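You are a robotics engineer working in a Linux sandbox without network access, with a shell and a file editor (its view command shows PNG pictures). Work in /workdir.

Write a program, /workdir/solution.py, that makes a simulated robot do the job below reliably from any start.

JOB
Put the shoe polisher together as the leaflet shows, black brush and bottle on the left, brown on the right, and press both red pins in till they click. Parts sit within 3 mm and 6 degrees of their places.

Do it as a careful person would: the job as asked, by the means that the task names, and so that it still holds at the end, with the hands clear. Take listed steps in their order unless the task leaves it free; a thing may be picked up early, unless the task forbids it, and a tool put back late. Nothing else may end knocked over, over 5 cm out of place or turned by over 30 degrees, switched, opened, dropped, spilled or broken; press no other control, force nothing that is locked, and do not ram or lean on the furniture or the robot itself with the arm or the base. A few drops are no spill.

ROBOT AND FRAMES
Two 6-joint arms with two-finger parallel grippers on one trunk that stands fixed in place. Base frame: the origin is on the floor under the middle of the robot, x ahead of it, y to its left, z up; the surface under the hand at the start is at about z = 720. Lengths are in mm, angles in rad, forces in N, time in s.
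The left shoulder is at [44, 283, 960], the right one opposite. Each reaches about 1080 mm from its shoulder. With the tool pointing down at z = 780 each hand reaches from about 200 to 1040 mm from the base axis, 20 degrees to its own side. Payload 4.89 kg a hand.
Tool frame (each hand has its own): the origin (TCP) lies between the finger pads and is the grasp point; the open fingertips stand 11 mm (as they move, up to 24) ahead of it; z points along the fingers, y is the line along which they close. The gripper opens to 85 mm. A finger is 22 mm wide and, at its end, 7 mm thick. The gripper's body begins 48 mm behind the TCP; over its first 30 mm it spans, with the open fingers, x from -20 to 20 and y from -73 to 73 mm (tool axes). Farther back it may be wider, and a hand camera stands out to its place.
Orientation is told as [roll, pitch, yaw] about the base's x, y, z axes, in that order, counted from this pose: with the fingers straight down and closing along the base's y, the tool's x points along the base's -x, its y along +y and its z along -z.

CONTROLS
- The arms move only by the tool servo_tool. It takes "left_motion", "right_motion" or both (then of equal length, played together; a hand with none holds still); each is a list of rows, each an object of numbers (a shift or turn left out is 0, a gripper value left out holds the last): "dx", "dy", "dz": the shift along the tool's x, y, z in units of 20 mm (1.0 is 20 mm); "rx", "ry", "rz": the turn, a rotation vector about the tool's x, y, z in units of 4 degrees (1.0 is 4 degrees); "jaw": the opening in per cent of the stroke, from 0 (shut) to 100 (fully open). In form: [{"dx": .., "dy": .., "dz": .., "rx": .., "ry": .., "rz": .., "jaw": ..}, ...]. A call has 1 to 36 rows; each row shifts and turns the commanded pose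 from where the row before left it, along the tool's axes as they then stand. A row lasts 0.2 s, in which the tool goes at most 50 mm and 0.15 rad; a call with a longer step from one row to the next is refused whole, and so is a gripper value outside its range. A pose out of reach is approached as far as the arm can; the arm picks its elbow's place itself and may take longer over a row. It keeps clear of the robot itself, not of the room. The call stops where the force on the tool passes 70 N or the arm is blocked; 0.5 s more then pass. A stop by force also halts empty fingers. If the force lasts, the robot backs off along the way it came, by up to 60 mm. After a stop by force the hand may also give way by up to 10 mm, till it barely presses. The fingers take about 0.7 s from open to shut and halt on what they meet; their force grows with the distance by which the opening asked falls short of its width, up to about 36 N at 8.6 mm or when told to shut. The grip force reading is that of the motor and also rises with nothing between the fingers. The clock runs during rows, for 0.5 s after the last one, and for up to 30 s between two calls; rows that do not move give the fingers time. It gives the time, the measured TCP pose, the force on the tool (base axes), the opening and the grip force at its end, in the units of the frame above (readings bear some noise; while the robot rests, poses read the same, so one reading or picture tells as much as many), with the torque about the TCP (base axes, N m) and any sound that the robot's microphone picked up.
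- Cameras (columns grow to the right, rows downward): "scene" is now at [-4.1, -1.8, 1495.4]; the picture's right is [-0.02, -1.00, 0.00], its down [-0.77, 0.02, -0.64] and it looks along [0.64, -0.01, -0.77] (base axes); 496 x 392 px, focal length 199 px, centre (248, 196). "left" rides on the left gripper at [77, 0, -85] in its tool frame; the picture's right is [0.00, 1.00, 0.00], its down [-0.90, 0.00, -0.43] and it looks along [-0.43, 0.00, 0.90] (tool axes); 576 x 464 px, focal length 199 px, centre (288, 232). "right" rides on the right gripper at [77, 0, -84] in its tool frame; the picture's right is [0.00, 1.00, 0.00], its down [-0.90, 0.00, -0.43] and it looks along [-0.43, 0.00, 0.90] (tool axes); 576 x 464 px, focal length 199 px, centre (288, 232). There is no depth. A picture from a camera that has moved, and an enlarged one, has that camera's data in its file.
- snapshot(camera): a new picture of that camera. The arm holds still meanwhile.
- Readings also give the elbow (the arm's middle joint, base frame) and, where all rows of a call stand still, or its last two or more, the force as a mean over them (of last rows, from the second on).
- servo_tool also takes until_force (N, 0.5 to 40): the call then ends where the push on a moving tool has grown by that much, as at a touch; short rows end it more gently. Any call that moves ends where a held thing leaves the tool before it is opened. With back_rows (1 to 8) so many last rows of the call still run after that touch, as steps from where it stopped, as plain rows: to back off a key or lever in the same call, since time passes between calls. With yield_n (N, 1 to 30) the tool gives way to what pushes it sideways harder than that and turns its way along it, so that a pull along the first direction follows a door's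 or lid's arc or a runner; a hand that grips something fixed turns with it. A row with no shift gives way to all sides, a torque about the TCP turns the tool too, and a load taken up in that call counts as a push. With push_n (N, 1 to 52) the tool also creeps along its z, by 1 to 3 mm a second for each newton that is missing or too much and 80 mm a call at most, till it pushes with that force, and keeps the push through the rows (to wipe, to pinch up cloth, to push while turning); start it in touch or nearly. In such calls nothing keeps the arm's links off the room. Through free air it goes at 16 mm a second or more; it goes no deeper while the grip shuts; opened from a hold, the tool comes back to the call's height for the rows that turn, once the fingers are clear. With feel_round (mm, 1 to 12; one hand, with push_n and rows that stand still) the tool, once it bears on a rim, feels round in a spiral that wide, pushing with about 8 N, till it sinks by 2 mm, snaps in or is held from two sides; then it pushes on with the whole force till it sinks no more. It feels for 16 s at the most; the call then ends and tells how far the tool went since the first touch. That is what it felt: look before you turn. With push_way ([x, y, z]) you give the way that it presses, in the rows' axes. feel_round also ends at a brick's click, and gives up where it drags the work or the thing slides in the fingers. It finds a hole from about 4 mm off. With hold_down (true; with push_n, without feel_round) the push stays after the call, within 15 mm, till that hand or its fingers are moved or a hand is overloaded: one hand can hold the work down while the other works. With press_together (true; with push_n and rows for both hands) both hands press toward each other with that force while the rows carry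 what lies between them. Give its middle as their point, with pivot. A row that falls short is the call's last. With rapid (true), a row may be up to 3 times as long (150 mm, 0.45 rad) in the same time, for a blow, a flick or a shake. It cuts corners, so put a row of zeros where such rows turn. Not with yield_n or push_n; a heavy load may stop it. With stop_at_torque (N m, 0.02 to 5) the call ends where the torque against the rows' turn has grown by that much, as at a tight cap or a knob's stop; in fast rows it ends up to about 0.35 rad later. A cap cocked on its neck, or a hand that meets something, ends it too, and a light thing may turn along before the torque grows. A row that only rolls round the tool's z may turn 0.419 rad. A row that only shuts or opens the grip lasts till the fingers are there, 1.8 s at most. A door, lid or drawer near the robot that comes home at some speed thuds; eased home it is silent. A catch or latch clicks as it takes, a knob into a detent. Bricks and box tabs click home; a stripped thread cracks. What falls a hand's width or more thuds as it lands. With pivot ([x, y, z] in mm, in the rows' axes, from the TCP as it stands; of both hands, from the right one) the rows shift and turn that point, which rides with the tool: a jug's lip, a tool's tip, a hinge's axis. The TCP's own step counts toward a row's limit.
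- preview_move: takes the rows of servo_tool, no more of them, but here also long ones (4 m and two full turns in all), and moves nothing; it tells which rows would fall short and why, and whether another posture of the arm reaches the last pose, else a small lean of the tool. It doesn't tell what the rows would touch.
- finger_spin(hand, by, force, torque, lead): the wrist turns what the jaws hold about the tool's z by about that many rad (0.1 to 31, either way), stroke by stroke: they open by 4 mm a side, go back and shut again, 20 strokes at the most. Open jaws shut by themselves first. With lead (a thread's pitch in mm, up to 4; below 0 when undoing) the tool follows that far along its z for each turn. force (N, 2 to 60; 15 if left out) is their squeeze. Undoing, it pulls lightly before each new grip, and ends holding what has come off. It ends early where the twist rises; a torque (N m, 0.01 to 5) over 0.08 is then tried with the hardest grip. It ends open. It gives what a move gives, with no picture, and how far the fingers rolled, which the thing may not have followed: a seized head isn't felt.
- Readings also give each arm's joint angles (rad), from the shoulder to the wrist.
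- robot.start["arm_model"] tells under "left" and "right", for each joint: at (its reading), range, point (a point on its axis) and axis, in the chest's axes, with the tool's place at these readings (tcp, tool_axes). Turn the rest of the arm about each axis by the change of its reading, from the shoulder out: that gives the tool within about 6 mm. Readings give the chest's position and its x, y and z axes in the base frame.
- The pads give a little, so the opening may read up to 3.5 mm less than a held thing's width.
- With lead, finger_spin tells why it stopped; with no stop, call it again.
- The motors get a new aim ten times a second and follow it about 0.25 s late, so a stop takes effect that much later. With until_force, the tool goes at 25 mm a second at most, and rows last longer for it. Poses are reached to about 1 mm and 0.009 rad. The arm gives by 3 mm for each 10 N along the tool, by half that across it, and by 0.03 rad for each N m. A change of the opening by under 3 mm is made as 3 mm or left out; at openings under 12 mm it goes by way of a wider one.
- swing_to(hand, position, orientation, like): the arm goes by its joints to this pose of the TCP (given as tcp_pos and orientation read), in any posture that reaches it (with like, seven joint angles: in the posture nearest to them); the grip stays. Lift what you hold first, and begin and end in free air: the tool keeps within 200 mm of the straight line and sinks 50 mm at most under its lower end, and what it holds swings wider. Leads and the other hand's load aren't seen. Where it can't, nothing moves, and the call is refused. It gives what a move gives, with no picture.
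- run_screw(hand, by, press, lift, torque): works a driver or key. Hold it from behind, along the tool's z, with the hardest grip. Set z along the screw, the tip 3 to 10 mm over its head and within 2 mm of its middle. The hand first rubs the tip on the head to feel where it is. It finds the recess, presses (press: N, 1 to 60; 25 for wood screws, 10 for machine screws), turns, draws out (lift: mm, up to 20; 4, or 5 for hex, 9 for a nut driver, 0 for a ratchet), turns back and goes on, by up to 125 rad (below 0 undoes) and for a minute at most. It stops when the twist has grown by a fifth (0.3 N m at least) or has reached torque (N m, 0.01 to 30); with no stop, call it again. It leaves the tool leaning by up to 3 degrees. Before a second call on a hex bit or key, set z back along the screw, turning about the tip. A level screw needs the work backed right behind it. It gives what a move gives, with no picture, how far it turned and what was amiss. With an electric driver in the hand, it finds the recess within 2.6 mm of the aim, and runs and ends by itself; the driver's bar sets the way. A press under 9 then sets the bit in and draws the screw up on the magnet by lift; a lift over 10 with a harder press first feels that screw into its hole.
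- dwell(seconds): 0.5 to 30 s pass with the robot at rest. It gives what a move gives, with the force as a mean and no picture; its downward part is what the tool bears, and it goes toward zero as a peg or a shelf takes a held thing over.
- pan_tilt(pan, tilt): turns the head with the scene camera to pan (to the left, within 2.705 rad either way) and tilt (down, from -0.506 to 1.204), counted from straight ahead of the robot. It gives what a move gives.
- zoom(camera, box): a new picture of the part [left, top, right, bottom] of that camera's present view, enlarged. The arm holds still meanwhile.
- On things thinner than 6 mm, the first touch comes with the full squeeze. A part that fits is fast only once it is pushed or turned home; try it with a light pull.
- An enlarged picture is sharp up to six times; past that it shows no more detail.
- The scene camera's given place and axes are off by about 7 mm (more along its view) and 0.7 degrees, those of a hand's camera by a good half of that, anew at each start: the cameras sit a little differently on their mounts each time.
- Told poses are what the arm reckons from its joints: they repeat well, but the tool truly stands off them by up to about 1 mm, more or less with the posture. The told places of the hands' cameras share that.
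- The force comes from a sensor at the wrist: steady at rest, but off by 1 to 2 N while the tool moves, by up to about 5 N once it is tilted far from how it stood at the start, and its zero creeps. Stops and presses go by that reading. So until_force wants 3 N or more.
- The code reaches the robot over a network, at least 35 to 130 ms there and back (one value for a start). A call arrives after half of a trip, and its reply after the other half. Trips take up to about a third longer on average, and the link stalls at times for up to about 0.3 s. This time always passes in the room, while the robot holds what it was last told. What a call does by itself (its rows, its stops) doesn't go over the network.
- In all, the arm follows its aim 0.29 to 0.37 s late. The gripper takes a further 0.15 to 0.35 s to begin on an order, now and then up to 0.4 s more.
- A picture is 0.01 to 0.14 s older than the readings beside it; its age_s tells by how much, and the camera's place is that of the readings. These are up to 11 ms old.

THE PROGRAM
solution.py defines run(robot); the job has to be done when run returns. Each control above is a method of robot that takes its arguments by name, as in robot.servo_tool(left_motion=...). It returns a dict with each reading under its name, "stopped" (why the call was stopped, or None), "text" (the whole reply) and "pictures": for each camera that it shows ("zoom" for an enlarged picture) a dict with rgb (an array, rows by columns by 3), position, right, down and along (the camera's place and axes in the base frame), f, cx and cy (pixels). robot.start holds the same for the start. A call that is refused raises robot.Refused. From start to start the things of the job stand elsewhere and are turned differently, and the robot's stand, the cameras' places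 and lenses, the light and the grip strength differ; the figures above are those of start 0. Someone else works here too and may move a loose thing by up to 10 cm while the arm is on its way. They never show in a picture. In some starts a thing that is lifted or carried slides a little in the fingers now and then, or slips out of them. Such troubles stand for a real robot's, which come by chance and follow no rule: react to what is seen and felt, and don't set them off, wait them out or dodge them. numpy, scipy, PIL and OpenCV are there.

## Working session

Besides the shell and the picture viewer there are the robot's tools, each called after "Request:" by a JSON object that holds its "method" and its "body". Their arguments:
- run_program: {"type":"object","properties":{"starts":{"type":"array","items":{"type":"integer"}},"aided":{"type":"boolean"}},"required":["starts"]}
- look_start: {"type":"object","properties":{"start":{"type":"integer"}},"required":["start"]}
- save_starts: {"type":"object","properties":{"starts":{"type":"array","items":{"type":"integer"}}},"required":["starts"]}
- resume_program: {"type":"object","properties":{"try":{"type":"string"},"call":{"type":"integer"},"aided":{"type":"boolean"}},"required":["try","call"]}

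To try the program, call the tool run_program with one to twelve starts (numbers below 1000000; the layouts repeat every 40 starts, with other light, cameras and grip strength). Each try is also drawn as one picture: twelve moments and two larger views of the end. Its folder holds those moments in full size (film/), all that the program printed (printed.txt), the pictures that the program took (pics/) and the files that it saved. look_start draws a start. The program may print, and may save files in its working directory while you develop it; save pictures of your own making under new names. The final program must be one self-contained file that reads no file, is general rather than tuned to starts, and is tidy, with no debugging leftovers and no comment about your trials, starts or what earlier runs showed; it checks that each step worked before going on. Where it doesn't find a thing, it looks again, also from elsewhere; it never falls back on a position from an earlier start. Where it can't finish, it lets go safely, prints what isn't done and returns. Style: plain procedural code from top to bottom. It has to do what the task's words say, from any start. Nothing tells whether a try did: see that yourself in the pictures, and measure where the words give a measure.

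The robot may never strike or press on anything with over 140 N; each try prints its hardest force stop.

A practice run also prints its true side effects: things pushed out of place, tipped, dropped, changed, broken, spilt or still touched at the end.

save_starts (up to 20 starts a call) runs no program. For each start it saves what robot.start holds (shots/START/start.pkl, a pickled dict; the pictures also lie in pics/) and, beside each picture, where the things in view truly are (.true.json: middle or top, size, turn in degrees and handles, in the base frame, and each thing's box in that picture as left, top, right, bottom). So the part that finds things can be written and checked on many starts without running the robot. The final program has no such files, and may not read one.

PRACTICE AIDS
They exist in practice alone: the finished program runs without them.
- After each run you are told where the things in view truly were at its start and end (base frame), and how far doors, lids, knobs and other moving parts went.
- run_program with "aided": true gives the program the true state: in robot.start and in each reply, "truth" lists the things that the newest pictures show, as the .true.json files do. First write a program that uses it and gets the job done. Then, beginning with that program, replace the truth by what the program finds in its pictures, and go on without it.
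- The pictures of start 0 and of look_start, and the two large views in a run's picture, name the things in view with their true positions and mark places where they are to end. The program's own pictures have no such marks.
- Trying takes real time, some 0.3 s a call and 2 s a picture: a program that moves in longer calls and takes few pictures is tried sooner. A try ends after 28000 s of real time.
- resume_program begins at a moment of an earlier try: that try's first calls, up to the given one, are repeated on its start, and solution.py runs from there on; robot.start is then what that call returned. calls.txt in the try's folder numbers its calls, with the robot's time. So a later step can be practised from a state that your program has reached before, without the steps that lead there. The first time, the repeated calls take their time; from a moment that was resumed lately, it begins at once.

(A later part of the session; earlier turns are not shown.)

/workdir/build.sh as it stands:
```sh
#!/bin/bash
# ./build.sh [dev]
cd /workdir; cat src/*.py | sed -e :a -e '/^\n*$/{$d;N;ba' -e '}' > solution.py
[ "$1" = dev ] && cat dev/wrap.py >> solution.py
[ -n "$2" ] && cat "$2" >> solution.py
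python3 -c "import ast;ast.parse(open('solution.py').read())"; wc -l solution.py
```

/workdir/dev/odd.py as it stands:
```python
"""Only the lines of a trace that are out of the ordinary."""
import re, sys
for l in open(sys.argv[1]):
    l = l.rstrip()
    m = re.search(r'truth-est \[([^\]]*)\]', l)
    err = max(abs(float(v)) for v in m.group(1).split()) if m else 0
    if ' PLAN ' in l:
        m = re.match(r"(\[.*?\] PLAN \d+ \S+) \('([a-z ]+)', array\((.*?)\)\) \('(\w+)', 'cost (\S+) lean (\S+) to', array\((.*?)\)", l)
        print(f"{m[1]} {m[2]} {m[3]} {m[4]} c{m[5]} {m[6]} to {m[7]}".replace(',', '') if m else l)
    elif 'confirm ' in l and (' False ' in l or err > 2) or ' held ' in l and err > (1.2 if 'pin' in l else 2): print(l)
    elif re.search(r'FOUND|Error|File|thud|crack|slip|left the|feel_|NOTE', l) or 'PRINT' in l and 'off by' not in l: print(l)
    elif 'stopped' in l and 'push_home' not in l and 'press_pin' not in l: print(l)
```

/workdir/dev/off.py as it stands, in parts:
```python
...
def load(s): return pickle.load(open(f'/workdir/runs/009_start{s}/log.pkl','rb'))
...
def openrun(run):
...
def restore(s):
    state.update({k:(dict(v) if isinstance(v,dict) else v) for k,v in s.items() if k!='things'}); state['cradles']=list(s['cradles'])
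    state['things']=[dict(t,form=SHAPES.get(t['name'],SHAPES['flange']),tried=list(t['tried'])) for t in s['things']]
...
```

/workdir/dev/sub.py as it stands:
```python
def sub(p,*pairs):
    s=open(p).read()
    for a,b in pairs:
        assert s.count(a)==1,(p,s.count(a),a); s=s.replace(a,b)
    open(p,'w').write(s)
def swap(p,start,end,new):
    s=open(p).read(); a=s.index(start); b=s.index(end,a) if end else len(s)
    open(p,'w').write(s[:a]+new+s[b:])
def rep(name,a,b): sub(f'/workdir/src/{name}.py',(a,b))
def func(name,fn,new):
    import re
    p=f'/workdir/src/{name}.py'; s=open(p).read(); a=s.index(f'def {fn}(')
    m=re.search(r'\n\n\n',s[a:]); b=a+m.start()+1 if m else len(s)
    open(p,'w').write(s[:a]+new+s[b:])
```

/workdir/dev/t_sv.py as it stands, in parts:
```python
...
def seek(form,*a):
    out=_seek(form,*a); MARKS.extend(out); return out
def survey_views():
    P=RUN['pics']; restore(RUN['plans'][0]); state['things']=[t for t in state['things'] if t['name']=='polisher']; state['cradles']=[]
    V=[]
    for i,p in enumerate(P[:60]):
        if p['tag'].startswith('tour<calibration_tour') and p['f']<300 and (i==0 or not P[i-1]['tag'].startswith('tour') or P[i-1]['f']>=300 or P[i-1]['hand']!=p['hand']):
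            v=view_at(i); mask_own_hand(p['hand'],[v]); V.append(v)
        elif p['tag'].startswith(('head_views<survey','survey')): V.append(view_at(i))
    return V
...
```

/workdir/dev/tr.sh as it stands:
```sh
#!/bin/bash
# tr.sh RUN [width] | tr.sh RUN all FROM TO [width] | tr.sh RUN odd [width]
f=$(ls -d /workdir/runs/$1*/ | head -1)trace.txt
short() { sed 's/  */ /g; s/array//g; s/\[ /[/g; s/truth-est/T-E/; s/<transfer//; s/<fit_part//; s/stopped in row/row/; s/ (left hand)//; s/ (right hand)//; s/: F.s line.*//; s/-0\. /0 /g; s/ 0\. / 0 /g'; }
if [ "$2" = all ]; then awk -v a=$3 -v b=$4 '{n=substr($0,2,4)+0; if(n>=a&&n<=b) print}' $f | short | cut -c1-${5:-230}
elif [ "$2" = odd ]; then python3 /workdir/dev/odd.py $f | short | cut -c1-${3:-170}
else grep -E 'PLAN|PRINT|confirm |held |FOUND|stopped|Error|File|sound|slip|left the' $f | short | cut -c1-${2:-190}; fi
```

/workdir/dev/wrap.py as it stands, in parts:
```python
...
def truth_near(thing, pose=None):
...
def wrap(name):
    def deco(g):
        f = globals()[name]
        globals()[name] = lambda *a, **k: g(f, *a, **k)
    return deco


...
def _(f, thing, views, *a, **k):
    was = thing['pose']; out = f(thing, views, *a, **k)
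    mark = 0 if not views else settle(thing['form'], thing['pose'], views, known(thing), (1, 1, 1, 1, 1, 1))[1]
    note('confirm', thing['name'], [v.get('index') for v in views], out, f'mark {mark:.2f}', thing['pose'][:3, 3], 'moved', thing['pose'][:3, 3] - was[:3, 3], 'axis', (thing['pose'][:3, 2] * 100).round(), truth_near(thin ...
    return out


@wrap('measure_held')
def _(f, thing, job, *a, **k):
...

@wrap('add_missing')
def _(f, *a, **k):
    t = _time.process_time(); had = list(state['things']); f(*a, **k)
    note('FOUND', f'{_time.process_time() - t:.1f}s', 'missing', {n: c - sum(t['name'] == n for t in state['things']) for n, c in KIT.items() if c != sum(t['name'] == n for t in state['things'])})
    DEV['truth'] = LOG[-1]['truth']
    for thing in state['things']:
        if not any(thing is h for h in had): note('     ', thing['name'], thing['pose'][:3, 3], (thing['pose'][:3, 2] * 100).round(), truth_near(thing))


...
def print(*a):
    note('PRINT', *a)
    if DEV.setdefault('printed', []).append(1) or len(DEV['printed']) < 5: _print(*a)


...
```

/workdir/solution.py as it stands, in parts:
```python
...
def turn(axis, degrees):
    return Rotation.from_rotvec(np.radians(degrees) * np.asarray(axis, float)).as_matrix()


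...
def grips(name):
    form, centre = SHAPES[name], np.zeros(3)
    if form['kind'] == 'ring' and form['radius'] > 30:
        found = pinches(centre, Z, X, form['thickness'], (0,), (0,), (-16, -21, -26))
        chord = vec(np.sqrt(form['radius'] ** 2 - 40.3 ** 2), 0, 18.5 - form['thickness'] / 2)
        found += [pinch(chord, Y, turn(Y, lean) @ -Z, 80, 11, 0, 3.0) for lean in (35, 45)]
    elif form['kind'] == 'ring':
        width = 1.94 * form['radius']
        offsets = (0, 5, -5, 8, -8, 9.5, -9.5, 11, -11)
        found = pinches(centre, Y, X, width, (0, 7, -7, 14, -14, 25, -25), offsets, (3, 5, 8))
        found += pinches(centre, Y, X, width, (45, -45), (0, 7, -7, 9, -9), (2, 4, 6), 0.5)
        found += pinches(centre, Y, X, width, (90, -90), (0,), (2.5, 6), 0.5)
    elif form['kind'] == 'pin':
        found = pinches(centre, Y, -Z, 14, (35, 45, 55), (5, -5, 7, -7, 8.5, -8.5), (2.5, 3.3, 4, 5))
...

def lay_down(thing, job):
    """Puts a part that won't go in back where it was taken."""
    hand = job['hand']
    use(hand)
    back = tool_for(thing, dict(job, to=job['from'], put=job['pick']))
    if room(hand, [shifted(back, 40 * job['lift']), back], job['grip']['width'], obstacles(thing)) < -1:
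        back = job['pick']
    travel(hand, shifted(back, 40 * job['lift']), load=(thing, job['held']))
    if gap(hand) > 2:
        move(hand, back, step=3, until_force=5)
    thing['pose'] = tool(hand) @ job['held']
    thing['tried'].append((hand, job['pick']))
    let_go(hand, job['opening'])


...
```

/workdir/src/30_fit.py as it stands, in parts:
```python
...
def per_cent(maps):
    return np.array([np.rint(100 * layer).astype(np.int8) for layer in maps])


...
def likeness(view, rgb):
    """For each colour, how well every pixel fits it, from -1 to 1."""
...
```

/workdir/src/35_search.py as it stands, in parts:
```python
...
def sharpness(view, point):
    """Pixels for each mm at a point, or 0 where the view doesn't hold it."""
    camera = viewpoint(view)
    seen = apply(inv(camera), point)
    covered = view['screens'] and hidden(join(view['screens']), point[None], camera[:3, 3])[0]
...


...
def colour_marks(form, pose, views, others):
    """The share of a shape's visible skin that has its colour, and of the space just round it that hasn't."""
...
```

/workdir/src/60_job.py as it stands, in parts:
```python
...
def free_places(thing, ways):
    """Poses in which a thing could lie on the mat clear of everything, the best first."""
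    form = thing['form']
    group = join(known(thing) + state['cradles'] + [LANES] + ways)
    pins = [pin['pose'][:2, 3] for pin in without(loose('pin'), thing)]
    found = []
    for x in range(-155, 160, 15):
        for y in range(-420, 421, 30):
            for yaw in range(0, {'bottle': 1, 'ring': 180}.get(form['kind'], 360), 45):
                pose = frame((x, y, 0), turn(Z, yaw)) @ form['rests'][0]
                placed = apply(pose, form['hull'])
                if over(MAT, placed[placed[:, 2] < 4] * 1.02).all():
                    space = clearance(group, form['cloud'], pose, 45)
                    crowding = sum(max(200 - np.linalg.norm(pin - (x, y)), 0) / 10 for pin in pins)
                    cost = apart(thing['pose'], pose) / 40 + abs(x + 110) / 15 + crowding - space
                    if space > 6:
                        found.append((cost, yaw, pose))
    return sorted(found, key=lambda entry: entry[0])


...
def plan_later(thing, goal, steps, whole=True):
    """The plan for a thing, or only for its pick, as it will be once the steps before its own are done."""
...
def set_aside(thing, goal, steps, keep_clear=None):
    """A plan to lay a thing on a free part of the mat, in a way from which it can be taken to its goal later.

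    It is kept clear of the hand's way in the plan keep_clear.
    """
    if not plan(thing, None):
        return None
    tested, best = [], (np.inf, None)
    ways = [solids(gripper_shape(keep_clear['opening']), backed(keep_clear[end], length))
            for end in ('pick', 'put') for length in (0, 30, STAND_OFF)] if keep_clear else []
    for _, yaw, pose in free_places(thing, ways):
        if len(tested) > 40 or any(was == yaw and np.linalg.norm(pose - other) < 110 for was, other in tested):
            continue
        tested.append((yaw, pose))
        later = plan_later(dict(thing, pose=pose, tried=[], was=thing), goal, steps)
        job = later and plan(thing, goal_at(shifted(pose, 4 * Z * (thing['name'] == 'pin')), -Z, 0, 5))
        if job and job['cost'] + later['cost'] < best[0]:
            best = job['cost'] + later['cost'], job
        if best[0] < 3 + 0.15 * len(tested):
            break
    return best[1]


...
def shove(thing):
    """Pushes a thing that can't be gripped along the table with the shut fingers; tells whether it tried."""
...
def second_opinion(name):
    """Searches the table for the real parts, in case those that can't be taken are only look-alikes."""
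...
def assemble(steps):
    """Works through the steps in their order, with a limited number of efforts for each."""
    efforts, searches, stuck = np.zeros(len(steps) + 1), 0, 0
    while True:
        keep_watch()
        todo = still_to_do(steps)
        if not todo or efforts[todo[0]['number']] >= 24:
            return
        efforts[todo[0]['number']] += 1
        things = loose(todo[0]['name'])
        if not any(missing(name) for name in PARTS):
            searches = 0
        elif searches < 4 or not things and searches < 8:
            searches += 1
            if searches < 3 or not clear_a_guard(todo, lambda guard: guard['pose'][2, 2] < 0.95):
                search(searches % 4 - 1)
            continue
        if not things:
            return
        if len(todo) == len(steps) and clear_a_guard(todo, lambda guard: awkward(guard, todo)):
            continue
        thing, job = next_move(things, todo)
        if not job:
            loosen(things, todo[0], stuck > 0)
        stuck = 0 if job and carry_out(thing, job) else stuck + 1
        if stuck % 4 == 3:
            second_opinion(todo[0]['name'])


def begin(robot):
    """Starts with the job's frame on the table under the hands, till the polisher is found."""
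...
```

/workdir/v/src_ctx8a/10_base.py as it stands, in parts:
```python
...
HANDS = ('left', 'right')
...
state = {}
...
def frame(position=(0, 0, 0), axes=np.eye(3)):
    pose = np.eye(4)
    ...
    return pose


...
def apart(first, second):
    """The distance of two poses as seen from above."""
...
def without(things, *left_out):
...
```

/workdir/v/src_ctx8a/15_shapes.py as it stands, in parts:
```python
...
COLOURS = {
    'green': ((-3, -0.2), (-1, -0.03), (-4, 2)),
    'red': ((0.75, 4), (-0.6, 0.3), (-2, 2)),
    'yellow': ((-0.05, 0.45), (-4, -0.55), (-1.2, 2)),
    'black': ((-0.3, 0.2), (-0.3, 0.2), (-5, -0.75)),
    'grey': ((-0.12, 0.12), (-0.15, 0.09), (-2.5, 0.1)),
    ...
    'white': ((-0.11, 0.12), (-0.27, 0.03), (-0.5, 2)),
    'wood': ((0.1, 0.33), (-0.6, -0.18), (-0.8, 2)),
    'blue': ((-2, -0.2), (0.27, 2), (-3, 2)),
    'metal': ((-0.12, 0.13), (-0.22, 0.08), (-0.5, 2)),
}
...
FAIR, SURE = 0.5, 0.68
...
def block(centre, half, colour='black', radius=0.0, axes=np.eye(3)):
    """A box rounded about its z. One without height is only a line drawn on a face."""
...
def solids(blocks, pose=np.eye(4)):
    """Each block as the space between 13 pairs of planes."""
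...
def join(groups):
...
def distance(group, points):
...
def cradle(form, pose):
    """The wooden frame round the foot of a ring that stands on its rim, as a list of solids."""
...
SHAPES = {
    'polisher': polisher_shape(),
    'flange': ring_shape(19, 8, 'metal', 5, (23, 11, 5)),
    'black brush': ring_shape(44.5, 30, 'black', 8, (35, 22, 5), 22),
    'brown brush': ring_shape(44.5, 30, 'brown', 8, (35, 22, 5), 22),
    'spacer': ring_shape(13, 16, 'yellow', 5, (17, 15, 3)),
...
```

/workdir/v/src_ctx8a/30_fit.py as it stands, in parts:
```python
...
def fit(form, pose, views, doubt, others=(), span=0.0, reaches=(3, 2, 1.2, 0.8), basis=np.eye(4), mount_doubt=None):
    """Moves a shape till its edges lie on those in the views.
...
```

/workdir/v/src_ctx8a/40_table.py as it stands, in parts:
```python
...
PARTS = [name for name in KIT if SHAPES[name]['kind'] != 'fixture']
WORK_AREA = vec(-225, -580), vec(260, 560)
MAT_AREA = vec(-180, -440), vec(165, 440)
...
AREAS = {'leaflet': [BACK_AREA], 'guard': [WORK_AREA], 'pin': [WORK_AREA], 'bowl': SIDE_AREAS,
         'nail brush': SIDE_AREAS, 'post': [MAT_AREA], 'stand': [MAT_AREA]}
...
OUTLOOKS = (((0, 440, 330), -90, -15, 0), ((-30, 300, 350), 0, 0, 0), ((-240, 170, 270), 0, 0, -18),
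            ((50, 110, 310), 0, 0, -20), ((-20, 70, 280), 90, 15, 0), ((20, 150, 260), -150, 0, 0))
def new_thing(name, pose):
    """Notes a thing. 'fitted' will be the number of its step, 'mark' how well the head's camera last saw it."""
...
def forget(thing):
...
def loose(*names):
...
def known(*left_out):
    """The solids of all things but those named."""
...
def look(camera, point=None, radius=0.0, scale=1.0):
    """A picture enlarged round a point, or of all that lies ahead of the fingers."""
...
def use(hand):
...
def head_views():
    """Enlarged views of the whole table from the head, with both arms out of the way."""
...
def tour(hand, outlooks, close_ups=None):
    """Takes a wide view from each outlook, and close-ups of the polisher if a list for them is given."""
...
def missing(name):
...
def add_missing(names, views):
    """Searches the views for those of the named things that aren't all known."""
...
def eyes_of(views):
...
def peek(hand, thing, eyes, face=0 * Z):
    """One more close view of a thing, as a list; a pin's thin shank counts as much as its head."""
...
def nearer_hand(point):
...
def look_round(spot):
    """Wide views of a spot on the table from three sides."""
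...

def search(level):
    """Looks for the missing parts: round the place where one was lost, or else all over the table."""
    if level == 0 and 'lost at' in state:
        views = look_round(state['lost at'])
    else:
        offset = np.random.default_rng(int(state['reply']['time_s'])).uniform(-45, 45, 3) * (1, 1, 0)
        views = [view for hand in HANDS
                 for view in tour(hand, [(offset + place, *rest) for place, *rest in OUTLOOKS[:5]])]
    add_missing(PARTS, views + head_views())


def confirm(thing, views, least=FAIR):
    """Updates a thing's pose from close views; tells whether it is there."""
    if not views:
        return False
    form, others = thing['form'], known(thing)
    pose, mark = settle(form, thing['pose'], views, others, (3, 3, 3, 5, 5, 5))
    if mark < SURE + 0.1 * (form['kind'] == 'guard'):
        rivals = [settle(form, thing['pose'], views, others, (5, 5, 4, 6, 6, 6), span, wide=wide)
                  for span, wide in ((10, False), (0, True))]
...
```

```bash
cd /workdir; export OMP_NUM_THREADS=1; cat > dev/t_mk.py <<'EOF'
exec(open('/workdir/dev/t_sv.py').read().split("if __name__")[0])
VAR={'old':{},'a':{'wood':((0.02,0.24),(-0.42,-0.11),(-1.2,2)),'metal':((-0.12,0.1),(-0.17,0.1),(-0.6,2))},
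 'b':{'wood':((0.0,0.22),(-0.38,-0.08),(-1.3,2)),'metal':((-0.14,0.09),(-0.15,0.12),(-0.7,2)),'white':((-0.11,0.12),(-0.24,0.06),(-0.6,2))}}
BASE=dict(COLOURS); out=[]
for run in sys.argv[2:]:
    openrun(run); V=survey_views(); restore(RUN['plans'][0])
    things=[t for t in state['things'] if t['name'] in('flange','buff','post','stand','pin','black bottle','brown brush')]
    for n,p in (('post',(-95,340,11)),('post',(-95,-340,11)),('stand',(145,243,8.5)),('stand',(145,-243,8.5))):
        if not any(t['name']==n and np.linalg.norm(t['pose'][:3,3]-p)<9 for t in things): things.append({'name':n,'form':SHAPES[n],'pose':frame(p)})
    fits=[]
    for t in things:
        spot=t['pose'][:3,3]; near=sorted((v for v in V if sharpness(v,spot)),key=lambda v:-sharpness(v,spot))[:4]; others=known(t); reach=np.clip(t['form']['size']/12,2,4)
        pose,sup,_=fit(t['form'],t['pose'],near,(4,4,4,6,6,6),others+cradle(t['form'],t['pose']),0,(reach,reach,.7*reach,1.2,.9)); fits.append((t,near,others,pose,sup))
    for name,var in VAR.items():
        COLOURS.update(BASE); COLOURS.update(var)
        for v in V: v['colours']=per_cent(likeness(v,v['rgb'].astype(np.float32)))
        for t,near,others,pose,sup in fits: out.append((run,name,t['name'],t['pose'][:3,3].round(),sup,*colour_marks(t['form'],pose,near,others)))
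pickle.dump(out,open(sys.argv[1],'wb'))
EOF
R=($(ls runs | grep -E '^0(28|29|30|31)')); (timeout 550 python3 dev/t_mk.py v/c1.pkl ${R[@]:0:16} > v/o1 2>&1 &  timeout 550 python3 dev/t_mk.py v/c2.pkl ${R[@]:16} > v/o2 2>&1; wait); cat v/o1 v/o2 | cut -c1-150 | head -14
cat > v/t.py <<'EOF'
import pickle,numpy as np
np.set_printoptions(precision=2,suppress=True,linewidth=200)
D=pickle.load(open('v/c1.pkl','rb'))+pickle.load(open('v/c2.pkl','rb'))
for n in sorted({d[2] for d in D}):
    for var in dict.fromkeys(d[1] for d in D):
        a=np.array([d[4:] for d in D if d[2]==n and d[1]==var]); m=np.sqrt(a.prod(1)); q=[0,5,20,50]
        print(f'{n:12s}{var:4s} mark',np.percentile(m,q),'sup',np.percentile(a[:,0],q),'in',np.percentile(a[:,1],q),'out',np.percentile(a[:,2],q))
EOF
python3 v/t.py
```

```text
black bottleold  mark [0.57 0.59 0.72 0.75] sup [0.5  0.54 0.71 0.77] in [0.68 0.68 0.71 0.76] out [0.89 0.91 0.94 0.97]
black bottlea    mark [0.57 0.59 0.72 0.75] sup [0.5  0.54 0.71 0.77] in [0.68 0.68 0.71 0.76] out [0.89 0.91 0.94 0.97]
black bottleb    mark [0.57 0.59 0.72 0.75] sup [0.5  0.54 0.71 0.77] in [0.68 0.68 0.71 0.76] out [0.89 0.91 0.94 0.97]
brown brush old  mark [0.58 0.59 0.63 0.65] sup [0.45 0.5  0.55 0.58] in [0.62 0.68 0.71 0.74] out [0.99 0.99 0.99 0.99]
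brown brush a    mark [0.59 0.6  0.63 0.66] sup [0.45 0.5  0.55 0.58] in [0.65 0.72 0.75 0.76] out [0.99 0.99 0.99 0.99]
brown brush b    mark [0.58 0.6  0.63 0.65] sup [0.45 0.5  0.55 0.58] in [0.63 0.71 0.73 0.75] out [0.99 0.99 0.99 0.99]
buff        old  mark [0.69 0.74 0.78 0.82] sup [0.61 0.65 0.76 0.82] in [0.78 0.82 0.86 0.95] out [0.8  0.86 0.87 0.89]
buff        a    mark [0.69 0.74 0.78 0.82] sup [0.61 0.65 0.76 0.82] in [0.78 0.82 0.86 0.95] out [0.8  0.86 0.87 0.89]
buff        b    mark [0.66 0.72 0.77 0.8 ] sup [0.61 0.65 0.76 0.82] in [0.74 0.8  0.84 0.94] out [0.82 0.84 0.85 0.87]
flange      old  mark [0.5  0.56 0.59 0.63] sup [0.49 0.57 0.61 0.66] in [0.63 0.8  0.82 0.84] out [0.44 0.62 0.68 0.73]
flange      a    mark [0.51 0.58 0.62 0.65] sup [0.49 0.57 0.61 0.66] in [0.63 0.74 0.78 0.81] out [0.47 0.73 0.77 0.82]
flange      b    mark [0.49 0.56 0.6  0.64] sup [0.49 0.57 0.61 0.66] in [0.63 0.71 0.75 0.79] out [0.47 0.71 0.76 0.79]
pin         old  mark [0.56 0.6  0.64 0.69] sup [0.55 0.57 0.64 0.69] in [0.55 0.6  0.64 0.68] out [0.97 0.99 0.99 0.99]
pin         a    mark [0.57 0.6  0.64 0.7 ] sup [0.55 0.57 0.64 0.69] in [0.56 0.61 0.66 0.69] out [0.97 0.99 0.99 0.99]
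pin         b    mark [0.58 0.61 0.65 0.71] sup [0.55 0.57 0.64 0.69] in [0.58 0.62 0.67 0.7 ] out [0.97 0.99 0.99 0.99]
post        old  mark [0.   0.51 0.6  0.67] sup [0.74 0.76 0.91 0.95] in [0.   0.28 0.42 0.5 ] out [0.   0.99 0.99 0.99]
post        a    mark [0.   0.76 0.84 0.89] sup [0.74 0.76 0.91 0.95] in [0.   0.73 0.8  0.83] out [0.   0.98 0.99 0.99]
post        b    mark [0.   0.78 0.87 0.91] sup [0.74 0.76 0.91 0.95] in [0.   0.8  0.84 0.88] out [0.   0.97 0.99 0.99]
stand       old  mark [0.   0.   0.41 0.5 ] sup [0.   0.66 0.74 0.83] in [0.   0.   0.22 0.38] out [0.   0.   0.78 0.8 ]
stand       a    mark [0.   0.   0.65 0.74] sup [0.   0.66 0.74 0.83] in [0.   0.   0.62 0.78] out [0.   0.   0.8  0.83]
stand       b    mark [0.   0.   0.67 0.77] sup [0.   0.66 0.74 0.83] in [0.   0.   0.65 0.8 ] out [0.   0.   0.84 0.87]
```

```bash
cd /workdir; export OMP_NUM_THREADS=1; cat > v/e.py <<'EOF'
import sys; sys.path.insert(0,'/workdir/dev')
from sub import *
rep('15_shapes',"'wood': ((0.1, 0.33), (-0.6, -0.18), (-0.8, 2))","'wood': ((0.01, 0.24), (-0.42, -0.1), (-1.3, 2))")
rep('15_shapes',"'metal': ((-0.12, 0.13), (-0.22, 0.08), (-0.5, 2))","'metal': ((-0.12, 0.11), (-0.18, 0.1), (-0.6, 2))")
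EOF
python3 v/e.py; dev/tr.sh 031_start97 all 381 445 200 | grep -v -e 'tour' -e 'go_to_see' -e 'head_views' -e park; dev/tr.sh 031_start97 odd 170 | awk 'NR>50' | cut -c1-150
```

```text
[381 797.0] watch 12 gu54 gu88 bu56 bl65 br79 pi70 pi72
[381 797.0] PLAN 12 0.0s ('buff', ([94.8, -402.2, 42.2])) ('right', 'cost 0.5 lean 0/0 to', ([0., -139., 66.]), 'grip', ([0. , 0 , 40.6]), 38, 26.5, '')
[382 801.6] r travel<side_view<approach 16 rows jaw38 p [94.3 -336.1 182. ] miss [-0.5 0.7 -0.5] F [-0.6, 0.9, -0.1] gap 38.4 
[383 801.6] look 163 right close_look<side_view<approach
[384 803.5] r travel<approach 5 rows jaw38 p [94.4 -401.8 137.3] miss [-0.4 0.1 -0.4] F [0.0, 1.2, 0.0] gap 38.4 
[385 803.5] look 164 right close_look<approach
[385 803.5] confirm buff [163, 164] True mark 0.80 [94.7 -401.9 41.7] moved [-0.1 0.4 -0.4] axis [0 100. 0.] (T-E [0.3 -0.1 0.3] tilt 90)
[386 804.8] r take<carry_out 1 rows jaw38 p [94.7 -401.7 116.9] miss [0 0.3 -0.4] F [0.1, 0.8, 0.0] gap 38.4 
[387 806.7] r take<carry_out 5 rows until=6 p [94.8 -402. 89.9] miss [0.1 -0.1 -0.4] F [-0.3, 1.1, 0.2] gap 38.4 
[388 808.3] r take<carry_out 4 rows until=6 p [94.6 -402.1 81.9] miss [-0.1 -0.2 -0.4] F [-0.2, 1.3, 0.2] gap 38.4 
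[389 810.2] r set_jaw<take 4 rows jaw0 p [94.6 -402.1 81.8] miss [-0.1 -0.2 -0.5] F [-0.5, 1.1, 0.2] gap 22.1 
[390 812.2] r take<carry_out 6 rows until=20 p [94.8 -402.1 112. ] miss [0.1 -0.2 -0.3] F [-0.3, 1.0, -0.9] gap 22.1 
[392 816.7] r travel<line_up<bring_home 17 rows p [15.7 -241.3 222.9] miss [15.9 -34.8 116.8] F [0.3, 1.2, -0.1] gap 0.0 
[393 818.1] r let_go<carry_out 3 rows p [15.4 -241.2 242.6] miss [-0.3 0.2 -0.3] F [0.2, 0.9, -0.4] gap 0.0 
[394 819.5] r let_go<carry_out 3 rows p [15.1 -241.2 278.4] miss [-0.6 0.4 0.5] F [0.0, 1.5, -0.1] gap 0.0 
[394 819.5] PRINT The buff slipped out of the fingers.
[394 819.5] NOTE forget None ['buff'] transfer<carry_out<assemble
[398 823.3] watch 13 gu55 gu87 bl65 br77 pi72 pi75
[398 823.3] NOTE search 0
[400 827.2] look 168 right look_round<search<assemble
[402 831.8] look 169 right look_round<search<assemble
[404 839.4] look 170 right look_round<search<assemble
[408 843.7] FOUND 7.1s missing {'leaflet': 1, 'flange': 2}
[408 843.7] buff [46.7 -248.9 11.1] [0 -1. 100.] (T-E [0.3 -0.1 -0.1] tilt 0)
[411 843.7] watch 14 gu54 gu88 bl64 br79 pi73 pi74 bu68
[411 843.7] PLAN 14 0.3s ('buff', ([46.7, -248.9, 11.1])) ('right', 'cost 5.1 lean 45/45 to', ([0., -139., 66.]), 'grip', ([16.3, 0 , 28.9]), 85, 85, '')
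[412 856.8] r travel<side_view<approach 19 rows jaw85 p [115.5 -350.4 91.3] miss [0.6 -0.7 0.8] F [-2.1, -1.3, 1.1] gap 85.1 
[413 856.8] look 177 right close_look<side_view<approach
[414 858.8] r travel<approach 5 rows jaw85 p [48.9 -320.7 59.6] miss [-0.1 -0.7 1. ] F [-2.2, -1.7, 1.1] gap 85.1 
[415 858.8] look 178 right close_look<approach
[415 858.8] confirm buff [177, 178] True mark 0.93 [46.2 -248.7 11.2] moved [-0.5 0.2 0 ] axis [0 0 100.] (T-E [0.8 -0.3 -0.2] tilt 0)
[416 860.0] r take<carry_out 1 rows jaw85 p [48.4 -305.2 45.3] miss [0.6 0.3 0.6] F [-1.9, -1.4, 0.8] gap 85.1 
[417 861.8] r take<carry_out 5 rows until=6 p [48.7 -292.9 32.7] miss [1.4 -6.5 7. ] F [-1.0, -1.8, 3.2] gap 85.7 row 5
[418 863.0] r take<carry_out 2 rows p [48.8 -332.3 71.9] miss [0.2 -0.2 0.5] F [-2.8, -1.1, 0.7] gap 85.1 
[418 863.0] NOTE look again buff [46.2 -248.7 11.2] 0.00 transfer<carry_out<assemble
[420 867.3] look 179 right close_look<peek<look_again
[422 871.5] look 180 right close_look<peek<look_again
[422 871.5] confirm buff [179, 180] True mark 0.89 [46.4 -249.1 10.9] moved [0.3 -0.4 -0.2] axis [0 0 100.] (T-E [0.6 0.1 0.1] tilt 0)
[426 875.5] watch 15 gu54 gu88 bl62 br79 pi70 pi74 bu68
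[426 875.5] PLAN 15 0.3s ('buff', ([46.4, -249.1, 10.9])) ('right', 'cost 5.1 lean 45/45 to', ([0., -139., 66.]), 'grip', ([16.3, 0 , 28.9]), 85, 85, '')
[427 882.9] r travel<side_view<approach 29 rows jaw85 p [-35.3 -339.5 89.7] miss [0.3 -0.1 -0.2] F [-1.4, 0.5, -0.4] gap 85.1 
[428 882.9] look 184 right close_look<side_view<approach
[429 884.9] r travel<approach 5 rows jaw85 p [-21.4 -267.5 58.8] miss [0.6 0.6 0.4] F [-2.1, -0.6, -0.5] gap 85.1 
[430 884.9] look 185 right close_look<approach
[430 884.9] confirm buff [184, 185] True mark 0.91 [47. -248.4 10.9] moved [0.5 0.7 0 ] axis [0 0 100.] (T-E [0. -0.6 0.1] tilt 0)
[431 886.1] r take<carry_out 1 rows jaw85 p [-8.1 -260.2 44.8] miss [0.5 0 0.4] F [-1.8, 0.1, -0.4] gap 85.1 
[432 888.0] r take<carry_out 5 rows until=6 p [10.2 -256.1 25.4] miss [0.1 0.1 0.1] F [-1.6, 0.7, -0.2] gap 85.1 
[433 889.5] r take<carry_out 4 rows until=6 p [16.4 -255.1 19.8] miss [0.7 -0.1 0.1] F [-1.4, 0.6, -0.4] gap 85.1 
[434 892.0] r set_jaw<take 6 rows jaw0 p [16.4 -255. 20.1] miss [0.5 0 0.4] F [-1.2, 0.6, -0.4] gap 78.4 
[435 893.9] r take<carry_out 6 rows until=20 p [16.3 -254.8 49.2] miss [0.4 0.3 -0.5] F [-1.1, 0.3, -1.9] gap 78.4 
[437 897.5] r travel<line_up<bring_home 45 rows p [-53.2 -268.8 89.6] miss [-53.2 -52.9 -7.6] F [-1.5, 0.0, -0.5] gap 0.0 
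[438 899.1] r let_go<carry_out 3 rows p [-66.3 -272.6 104.2] miss [0. -0.1 0 ] F [-0.7, 0.1, -1.6] gap 0.0 
[439 900.7] r let_go<carry_out 4 rows p [-89.3 -279.5 129.5] miss [0. -0.5 -0.3] F [-1.1, -0.1, -1.4] gap 0.0 
[439 900.7] PRINT The buff slipped out of the fingers.
[439 900.7] NOTE forget None ['buff'] transfer<carry_out<assemble
[439 900.7] NOTE second_opinion 
[439 900.7] NOTE search 1
[490 996.9] NOTE look again buff [-35.8 -262.5 32.3] 0.00 transfer<carry_out<assemble
[498 1009.4] PLAN 18 0.6s buff [-38.4 -260.7 30.6] right c3.5 60/0 to [0. -139. 66.]
[504 1021.8] r take<carry_out 5 rows until=6 p [-19.4 -307. 60.1] miss [3.5 -7. 5. ] F [-2.3, -1.8, 3.0] gap 38.1 row 5
[505 1023.0] NOTE look again buff [-38.3 -260.7 31.1] 0.00 transfer<carry_out<assemble
[513 1035.0] PLAN 19 0.7s buff [-38.5 -258.4 31.4] right c4.3 13/45 to [0. -139. 66.]
[525 1054.9] NOTE look again buff [-38.8 -258.4 31.5] 0.00 transfer<carry_out<assemble
[529 1061.0] NOTE second_opinion
[529 1061.0] NOTE search 1
[555 1110.6] FOUND 19.4s missing {'leaflet': 1, 'buff': 1}
[558 1110.6] PLAN 20 0.1s buff [-30.1 -269.3 34. ] right c3.1 58/0 to [0. -139. 66.]
[565 1141.1] r take<carry_out 4 rows until=6 p [-28.2 -307.3 59.3] miss [0.5 -3.9 3.8] F [-2.5, -1.7, 2.6] gap 38.1 row 4
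[566 1142.3] NOTE look again buff [-30.5 -269.1 33.9] 0.00 transfer<carry_out<assemble
[574 1154.8] PLAN 21 0.1s buff [-30.5 -268.4 34.7] right c3.1 57/0 to [0. -139. 66.]
[581 1168.2] r take<carry_out 4 rows until=6 p [-29. -305.2 59.9] miss [-0.2 -2.7 3. ] F [-2.8, -2.1, 3.4] gap 38.4 row 4
[582 1169.4] NOTE look again buff [-30.4 -268.4 35. ] 0.00 transfer<carry_out<assemble
[590 1181.5] PLAN 22 0.1s buff [-30.7 -267.9 34.6] right c3.2 51/0 to [0. -139. 66.]
[597 1192.9] r take<carry_out 4 rows until=6 p [-6.9 -298. 65. ] miss [1.7 -2.1 2.6] F [-1.4, -0.7, 3.4] gap 38.4 row 4
[598 1194.1] NOTE look again buff [-31.3 -268.2 34.3] 0.00 transfer<carry_out<assemble
[606 1206.4] PLAN 23 0.8s buff [-31.3 -267.6 34.1] right c3.5 52/0 to [0. -139. 66.]
[613 1220.2] r take<carry_out 4 rows until=6 p [-6.2 -297.8 65. ] miss [2.7 -2.1 2.6] F [-1.2, -1.2, 3.7] gap 37.5 row 4
[614 1221.4] NOTE look again buff [-31.2 -267.4 34.5] 0.00 transfer<carry_out<assemble
[618 1229.3] NOTE second_opinion
[618 1229.3] NOTE search 1
[644 1278.4] FOUND 9.7s missing {'leaflet': 1}
[644 1278.4] NOTE forget None ['look-alike'] second_opinion<assemble<_run_code
[647 1278.4] NOTE no plan 24 buff
[647 1278.4] NOTE shove False ['buff'] loosen<assemble<_run_code
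[652 1306.4] NOTE look again brown bottle [-137.9 -87.5 37.6] 0.78 shove<loosen<assemble
[656 1313.5] NOTE shove True ['brown bottle'] loosen<assemble<_run_code
[660 1317.9] NOTE no plan 25 buff
[660 1317.9] NOTE shove False ['buff'] loosen<assemble<_run_code
[660 1317.9] NOTE look again buff [285.6 -82.5 41.5] 0.21 loosen<assemble<_run_code
[664 1326.5] confirm buff [289, 290] False mark 0.25 [285.6 -82.5 41.5] moved [0. 0 0.] axis [1. -99. -15.] (T-E [-285.6 221.5 24.5] tilt 90)
[666 1329.6] confirm buff [289, 290, 291] False mark 0.23 [285.6 -82.5 41.5] moved [0. 0 0.] axis [1. -99. -15.] (T-E [-285.6 221.5 24.5] tilt 90)
[666 1329.6] NOTE forget None ['buff'] look_again<loosen<assemble
[670 1336.3] NOTE search 0
[680 1354.0] FOUND 6.4s missing {'leaflet': 1, 'buff': 1}
[683 1354.0] NOTE search 1
[708 1406.3] FOUND 0.8s missing {'leaflet': 1}
[711 1406.3] PLAN 28 0.0s buff [-31.8 -267.4 34.3] right c2.8 52/0 to [0. -139. 66.]
[718 1418.3] r take<carry_out 4 rows until=6 p [-8. -297.7 64.2] miss [4.7 -4.2 5.2] F [-0.9, -1.3, 3.2] gap 38.4 row 4
[719 1419.5] NOTE look again buff [-32.3 -268. 34.4] 0.00 transfer<carry_out<assemble
[727 1431.8] PLAN 29 0.5s buff [-32.7 -265.5 31.7] right c3.4 58/0 to [0. -139. 66.]
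[734 1445.3] r take<carry_out 4 rows until=6 p [-17.9 -302.9 57.8] miss [3.4 -5. 4.3] F [-0.9, -2.2, 2.0] gap 38.1 row 4
[735 1446.4] NOTE look again buff [-32.8 -265.4 32.2] 0.00 transfer<carry_out<assemble
[739 1454.5] NOTE second_opinion
[739 1454.5] NOTE search 1
[765 1503.9] FOUND 8.4s missing {'leaflet': 1, 'buff': 1}
[768 1503.9] PLAN 30 0.5s buff [-34. -260.1 32.9] right c3.3 60/0 to [0. -139. 66.]
[774 1522.2] r take<carry_out 5 rows until=6 p [-28.3 -308.3 61. ] miss [1.3 -6.2 4.4] F [-2.5, -1.6, 1.9] gap 38.1 row 5
[775 1523.4] NOTE look again buff [-34.4 -260.2 32.6] 0.00 transfer<carry_out<assemble
[783 1535.9] PLAN 31 2.4s guard [119. -242.8 60.7] right c1.5 29/35 to [-140. 30. 7.7]
[805 1576.9] PLAN 32 0.1s buff [-34.1 -260.2 32.7] right c3.1 56/0 to [0. -139. 66.]
[811 1586.6] r take<carry_out 5 rows until=6 p [5.8 -284. 64.4] miss [4.9 -2.4 4.5] F [-0.4, -0.8, 2.4] gap 38.1 row 5
[812 1587.8] NOTE look again buff [-34. -261. 33.2] 0.00 transfer<carry_out<assemble
[820 1600.3] PLAN 33 0.5s buff [-35.3 -259.7 32.3] right c3.2 56/0 to [0. -139. 66.]
[826 1612.1] r take<carry_out 5 rows until=6 p [-4.9 -296. 64.9] miss [4.6 -5.3 4.6] F [-0.7, -1.9, 2.7] gap 37.5 row 5
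[827 1613.3] NOTE look again buff [-34.9 -259.6 33.1] 0.00 transfer<carry_out<assemble
[835 1625.5] PLAN 34 0.8s buff [-35.9 -259. 32.3] right c3.5 61/0 to [0. -139. 66.]
[841 1637.8] r take<carry_out 5 rows until=6 p [-31.5 -308.8 60.6] miss [0.9 -7.1 4.5] F [-2.9, -2.1, 1.4] gap 38.4 row 5
[842 1639.0] NOTE look again buff [-35.9 -259.3 32.7] 0.00 transfer<carry_out<assemble
[846 1647.1] NOTE second_opinion
[846 1647.1] NOTE search 1
[872 1696.7] FOUND 9.2s missing {'leaflet': 1, 'buff': 1}
[875 1696.7] PLAN 35 0.8s buff [-35.8 -259.1 32.5] right c3.5 61/0 to [0. -139. 66.]
[881 1718.2] r take<carry_out 5 rows until=6 p [10.6 -272.6 59.7] miss [5.4 -1.6 3.4] F [0.9, -0.9, 3.0] gap 38.4 row 5
[882 1719.4] NOTE look again buff [-35.6 -259.2 32.7] 0.00 transfer<carry_out<assemble
[890 1730.7] PRINT Not done: the buff on the right is not fitted.
[890 1730.7] PRINT Not done: the flange on the left is not fitted.
[890 1730.7] PRINT Not done: the flange on the right is not fitted.
[890 1730.7] PRINT Not done: the pin on the left is not fitted.
[890 1730.7] PRINT Not done: the pin on the right is not fitted.
[890 1730.7] PRINT Not done: the black bottle on the left is not fitted.
[890 1730.7] PRINT Not done: the brown bottle on the right is not fitted.
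[890 1730.7] PRINT Not done: the guard on the left is not fitted.
[890 1730.7] PRINT Not done: the guard on the right is not fitted.
[890 1730.7] NOTE memory 389 MB cpu 239
```

```bash
cd /workdir; export OMP_NUM_THREADS=1; cat > v/e.py <<'EOF'
import sys; sys.path.insert(0,'/workdir/dev')
from sub import *
func('40_table','add_missing','''def add_missing(names, views, refuted=()):
    """Searches the views for those of the named things that aren't all known; returns the new ones."""
    behind_mat, found = [solids([block((270, 0, 8), (100, 600, 8))])], []
    for name in names:
        for low, high in AREAS.get(name, [MAT_AREA, WORK_AREA]):
            others = known() + [solids(thing['form']['blocks'], thing['pose']) for thing in refuted]
            others += behind_mat * (name == 'stand')
            for pose, _ in seek(SHAPES[name], views, others, low, high, missing(name)) if missing(name) else ():
                in_cradle = state['cradles'] and distance(join(state['cradles']), pose[None, :3, 3])[0] < 15
                if name in PARTS or not in_cradle:
                    found.append(new_thing(name, pose))
    return found
''')
func('40_table','search','''def search(level):
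    """Looks for the missing parts: round the place where one was lost, or else all over the table.

    What it finds has to stand a close look.
    """
    if level == 0 and 'lost at' in state:
        views = look_round(state['lost at'])
    else:
        offset = np.random.default_rng(int(state['reply']['time_s'])).uniform(-45, 45, 3) * (1, 1, 0)
        views = [view for hand in HANDS
                 for view in tour(hand, [(offset + place, *rest) for place, *rest in OUTLOOKS[:5]])]
    views, refuted = views + head_views(), []
    for _ in range(3):
        false = [thing for thing in add_missing(PARTS, views, refuted) if not still_there(thing, 0.35)]
        if not false:
            break
        state['things'] = without(state['things'], *false)
        refuted += false
''')
func('40_table','look_again','''def still_there(thing, least=FAIR):
    """Measures a thing anew from two or three sides; tells whether it is there."""
    hand = nearer_hand(thing['pose'][:3, 3])
    use(hand)
    views = peek(hand, thing, [])
    views += peek(hand, thing, eyes_of(views))
    return confirm(thing, views, least) or confirm(thing, views + peek(hand, thing, eyes_of(views)), least)


def look_again(thing):
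    if not still_there(thing):
        forget(thing)
''')
rep('60_job',"later = plan_later(dict(thing, pose=pose, tried=[], was=thing), goal, steps)","later = plan_later(dict(thing, pose=pose, was=thing), goal, steps)")
rep('60_job','''                    if space > 6:
''','''                    if space > 6 and all(apart(pick, pose) > 90 for _, pick in thing['tried']):
''')
rep('60_job','''"""Poses in which a thing could lie on the mat clear of everything, the best first."""''','''"""Poses in which a thing could lie on the mat, clear of everything and of where picks failed, the best first."""''')
rep('60_job','''        if stuck % 4 == 3:
            second_opinion(todo[0]['name'])
''','''        if stuck % 4 == 3:
            second_opinion(todo[0]['name'])
        elif stuck % 4 == 0 and stuck and job and any(thing is other for other in loose(*PARTS)):
            shove(thing)
''')
sub('/workdir/dev/wrap.py',("had = list(state['things']); f(*a, **k)","had = list(state['things']); out = f(*a, **k)"),
 ("(thing['pose'][:3, 2] * 100).round(), truth_near(thing))\n\n\n_print","(thing['pose'][:3, 2] * 100).round(), truth_near(thing))\n    return out\n\n\n_print"))
EOF
python3 v/e.py; ./build.sh; python3 dev/lint.py; dev/tr.sh 029_start23 all 150 300 200 | grep -E 'PLAN|take|PRINT|confirm' | cut -c1-170
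```

```text
2136 solution.py
unused top ['run']
dups []
[167 311.4] PLAN 5 0.1s ('black brush', ([71.5, 243.5, 14.9])) ('left', 'cost 5.0 lean 44/45 to', ([0., 97., 66.]), 'grip', ([21.9, 0 , 28.9]), 85, 85, '')
[171 321.6] confirm black brush [71, 72] True mark 0.78 [72.3 242.9 14.2] moved [0.8 -0.6 -0.8] axis [0 0 100.] (T-E [-0.3 0.1 0.8] tilt 180)
[172 322.5] l take<carry_out 1 rows jaw85 p [52. 299.7 44.4] miss [0.5 0 0.4] F [0.1, 1.8, 0.8] gap 85.1 
[173 324.2] l take<carry_out 5 rows until=6 p [58.6 281.8 24.7] miss [0.5 -0.1 -0.2] F [0.1, 1.5, 0.2] gap 85.1 
[174 325.7] l take<carry_out 4 rows until=6 p [61.1 276.8 20.1] miss [1. 0.2 0.9] F [0.1, 1.8, 0.5] gap 85.1 
[175 329.5] l set_jaw<take 6 rows jaw0 p [60.7 278.2 24.2] miss [0.2 1.6 4.7] F [-3.5, 3.9, 12.3] gap 0.0 
[177 332.0] l take<carry_out 2 rows p [47.5 313.2 58. ] miss [0.4 0.3 -0.7] F [0.3, 1.4, 0.5] gap 0.0 
[181 339.1] confirm black brush [73, 74] True mark 0.82 [86.5 214.4 14.5] moved [14.2 -28.5 0.3] axis [-2. 0 100.] (T-E [-0.5 -0.4 0.5] tilt 180)
[185 343.4] PLAN 6 0.1s ('black brush', ([86.5, 214.4, 14.5])) ('left', 'cost 5.2 lean 35/55 to', ([0., 97., 66.]), 'grip', ([24.5, 0 , 26.7]), 85, 85, '')
[189 350.5] confirm black brush [78, 79] True mark 0.80 [86.4 214.7 14.1] moved [0 0.4 -0.3] axis [0. -2. 100.] (T-E [-0.4 -0.7 0.9] tilt 180)
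[190 351.8] l take<carry_out 2 rows jaw85 p [64.9 271. 44.3] miss [0.3 0.4 -0.8] F [0.1, 1.3, 0.3] gap 85.1 
[191 353.5] l take<carry_out 5 rows until=6 p [72.1 253.2 25.2] miss [0.7 0 -0.4] F [0.3, 1.3, 0.5] gap 85.1 
[192 354.9] l take<carry_out 4 rows until=6 p [73.6 248.5 19.4] miss [0.2 0.4 -0.4] F [0.1, 1.4, 1.1] gap 85.1 
[193 357.2] l set_jaw<take 6 rows jaw0 p [74.3 253.3 21.2] miss [0.9 5.2 1.4] F [-0.2, 13.1, 1.4] gap 71.6 
[194 359.8] l set_jaw<take 3 rows jaw85 p [73.5 256.9 21.7] miss [0.1 8.8 1.9] F [-0.3, 1.7, 0.5] gap 85.1 
[195 360.9] l take<carry_out 2 rows p [59.6 284.1 59.3] miss [0.2 -7.6 -1.6] F [0.3, 1.4, 0.2] gap 85.1 
[200 372.0] confirm black brush [80, 81] True mark 0.76 [89.9 213.1 14.8] moved [3.5 -1.7 0.6] axis [2. 0 100.] (T-E [0.1 -0.1 0.2] tilt 180)
[228 413.8] PLAN 7 0.1s ('black brush', ([89.9, 213.1, 14.8])) ('left', 'cost 5.1 lean 44/45 to', ([0., 97., 66.]), 'grip', ([21.9, 0 , 28.9]), 85, 85, '')
[232 435.0] confirm black brush [98, 99] True mark 0.80 [90.7 213.1 14.3] moved [0.7 0 -0.5] axis [0 -1. 100.] (T-E [-0.7 -0.1 0.7] tilt 180)
[233 436.2] l take<carry_out 1 rows jaw85 p [46.3 253.3 43.8] miss [0.4 -0.5 -0.4] F [-0.6, 1.6, 0.3] gap 85.1 
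[234 437.9] l take<carry_out 5 rows until=6 p [60.6 240.5 24.3] miss [0.5 -0.6 -0.7] F [-0.8, 1.0, -0.2] gap 85.1 
[235 439.4] l take<carry_out 4 rows until=6 p [64.5 237. 19.2] miss [0.3 -0.3 -0.2] F [-0.6, 0.7, 0.3] gap 85.1 
[236 441.8] l set_jaw<take 6 rows jaw0 p [61.7 239.2 19.8] miss [-2.5 1.9 0.4] F [-10.9, 6.0, 0.6] gap 75.2 
[237 443.9] l set_jaw<take 3 rows jaw85 p [61.8 239.2 19.7] miss [-2.4 1.9 0.3] F [-0.3, 1.4, 0.3] gap 85.1 
[238 444.9] l take<carry_out 2 rows p [36.5 263.5 58.5] miss [2.8 -1. -0.1] F [-0.3, 0.8, -0.2] gap 85.1 
[242 453.0] confirm black brush [100, 101] True mark 0.76 [90.5 213. 14.4] moved [-0.1 -0.1 0.1] axis [0 0 100.] (T-E [-0.5 0 0.6] tilt 180)
[246 457.0] PLAN 8 5.5s ('black brush', ([90.5, 213. , 14.4])) ('left', 'cost 7.6 lean 45/45 to', ([-140. , 150. , 44.4]), 'grip', ([21.9, 0 , 28.9]), 85, 85, '')
[250 470.3] confirm black brush [105, 106] True mark 0.80 [90.9 213.3 14.3] moved [0.4 0.3 -0.1] axis [0 -1. 100.] (T-E [-0.9 -0.3 0.7] tilt 180)
[251 471.3] l take<carry_out 1 rows jaw85 p [45.1 252.2 44.5] miss [-0.2 -0.8 0.2] F [-0.7, 0.9, 0.6] gap 85.1 
[252 473.0] l take<carry_out 5 rows until=6 p [59.8 239.9 25. ] miss [0.1 -0.7 -0.1] F [-0.7, 0.9, 0.4] gap 85.1 
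[253 474.4] l take<carry_out 4 rows until=6 p [63.8 236.8 18.9] miss [-0.2 -0.2 -0.5] F [-0.6, 0.9, 0.4] gap 85.1 
[254 476.7] l set_jaw<take 6 rows jaw0 p [61.4 238.9 20.3] miss [-2.6 1.9 0.9] F [-11.2, 5.4, 2.0] gap 75.2 
[255 479.3] l set_jaw<take 3 rows jaw85 p [59.1 240.4 20.2] miss [-4.9 3.4 0.8] F [-0.4, 1.5, -0.3] gap 85.1 
[256 480.3] l take<carry_out 2 rows p [34.6 261.6 58.4] miss [4.2 -3.4 -0.4] F [-0.2, 1.0, -0.1] gap 85.1 
[260 488.4] confirm black brush [107, 108] True mark 0.76 [90.5 212.9 14.4] moved [-0.4 -0.4 0.1] axis [0 0 100.] (T-E [-0.5 0.1 0.6] tilt 180)
[264 492.3] PLAN 9 5.4s ('black brush', ([90.5, 212.9, 14.4])) ('left', 'cost 7.7 lean 35/55 to', ([-140. , 150. , 44.4]), 'grip', ([24.5, 0 , 26.7]), 85, 85, '')
[268 505.2] confirm black brush [112, 113] True mark 0.79 [90.7 213.1 14.3] moved [0.1 0.2 -0.1] axis [1. -2. 100.] (T-E [-0.7 -0.1 0.7] tilt 180)
[269 506.2] l take<carry_out 1 rows jaw85 p [60.8 258.7 52.4] miss [0.4 0 0.5] F [0.4, 1.0, 0.5] gap 85.1 
[270 507.9] l take<carry_out 5 rows until=6 p [69.5 246. 29.6] miss [0.8 -0.2 0.2] F [-0.5, 0.7, -0.2] gap 85.1 
[271 509.4] l take<carry_out 4 rows until=6 p [71.8 242.8 23.5] miss [0.6 0.3 0.7] F [0.1, 0.9, 0.2] gap 85.1 
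[272 511.8] l set_jaw<take 6 rows jaw0 p [70.9 243. 23.6] miss [-0.3 0.5 0.7] F [-3.9, 2.4, 1.4] gap 79.2 
[273 513.7] l take<carry_out 6 rows until=20 p [60.9 253.9 48.7] miss [0.6 0.5 0 ] F [0.1, 0.8, -1.2] gap 79.2 
[282 530.5] confirm black brush [114, 115] True mark 0.77 [-139. 162.3 43.4] moved [0.6 11.9 -0.6] axis [-100. -5. 4.] (T-E [-2. -0.3 1.6] tilt 90)
[286 535.3] PLAN 10 0.1s ('black brush', ([-139. , 162.3, 43.4])) ('left', 'cost 0.7 lean 2/0 to', ([0., 97., 66.]), 'grip', ([0., 0., 45.]), 46, 37, '')
[290 541.3] confirm black brush [119, 120] True mark 0.73 [-141.9 161.4 43.2] moved [-2.9 -0.9 -0.3] axis [-100. -3. -0.] (T-E [0.9 0.6 1.8] tilt 90)
[291 542.4] l take<carry_out 1 rows jaw46 p [-142.1 161.4 123.8] miss [0. 0 0.7] F [0.0, 0.0, 0.2] gap 46.5 
[292 544.1] l take<carry_out 5 rows until=6 p [-142.2 161.5 96.2] miss [-0.2 0.1 0.1] F [-0.1, -0.3, -0.2] gap 46.5 
[293 545.5] l take<carry_out 4 rows until=6 p [-141.9 161.6 88.5] miss [0.1 0.2 0.4] F [0.1, -0.4, 0.2] gap 46.5 
[294 547.6] l set_jaw<take 5 rows jaw0 p [-142. 161.7 88.5] miss [0 0.3 0.4] F [0.1, -0.4, 0.1] gap 30.0 
[295 549.4] l take<carry_out 6 rows until=20 p [-142.5 161.8 117.9] miss [-0.5 0.4 -0.2] F [-0.3, -0.1, -1.6] gap 30.0 
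```

```bash
cd /workdir; export OMP_NUM_THREADS=1; cat > v/e.py <<'EOF'
import sys; sys.path.insert(0,'/workdir/dev')
from sub import *
rep('50_plan',"80, 11, 0, 3.0) for lean in (35, 45)]","80, 11, 0, 4.0) for lean in (35, 45)]")
rep('60_job','''        lay_down(thing, job)
    look_again(thing)
''','''        lay_down(thing, job)
    if thing['name'] != 'guard':
        thing['pose'] = thing['pose'] @ frame(axes=turn(Z, 11))  # the next grips meet other spots of a round part
    look_again(thing)
''')
EOF
python3 v/e.py; ./build.sh; python3 dev/lint.py; awk 'length>120' solution.py; ./build.sh dev; cp -r src v/src_ctx8b; cat dev/odd.py; cat > dev/brief.sh <<'EOF'
#!/bin/bash
# brief.sh RUNPREFIX : only the notable lines
for d in /workdir/runs/$1*/; do n=$(basename $d); echo "== $n"; /workdir/dev/tr.sh $n odd 150 | grep -v -e calib -e ' PLAN ' -e memory -e 'held ' -e ' True mark' | head -${2:-14}; done
EOF
chmod +x dev/brief.sh
```

```text
2138 solution.py
unused top ['run']
dups []
2310 solution.py
"""Only the lines of a trace that are out of the ordinary."""
import re, sys
for l in open(sys.argv[1]):
    l = l.rstrip()
    m = re.search(r'truth-est \[([^\]]*)\]', l)
    err = max(abs(float(v)) for v in m.group(1).split()) if m else 0
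    if ' PLAN ' in l:
        m = re.match(r"(\[.*?\] PLAN \d+ \S+) \('([a-z ]+)', array\((.*?)\)\) \('(\w+)', 'cost (\S+) lean (\S+) to', array\((.*?)\)", l)
        print(f"{m[1]} {m[2]} {m[3]} {m[4]} c{m[5]} {m[6]} to {m[7]}".replace(',', '') if m else l)
    elif 'confirm ' in l and (' False ' in l or err > 2) or ' held ' in l and err > (1.2 if 'pin' in l else 2): print(l)
    elif re.search(r'FOUND|Error|File|thud|crack|slip|left the|feel_|NOTE', l) or 'PRINT' in l and 'off by' not in l: print(l)
    elif 'stopped' in l and 'push_home' not in l and 'press_pin' not in l: print(l)
```

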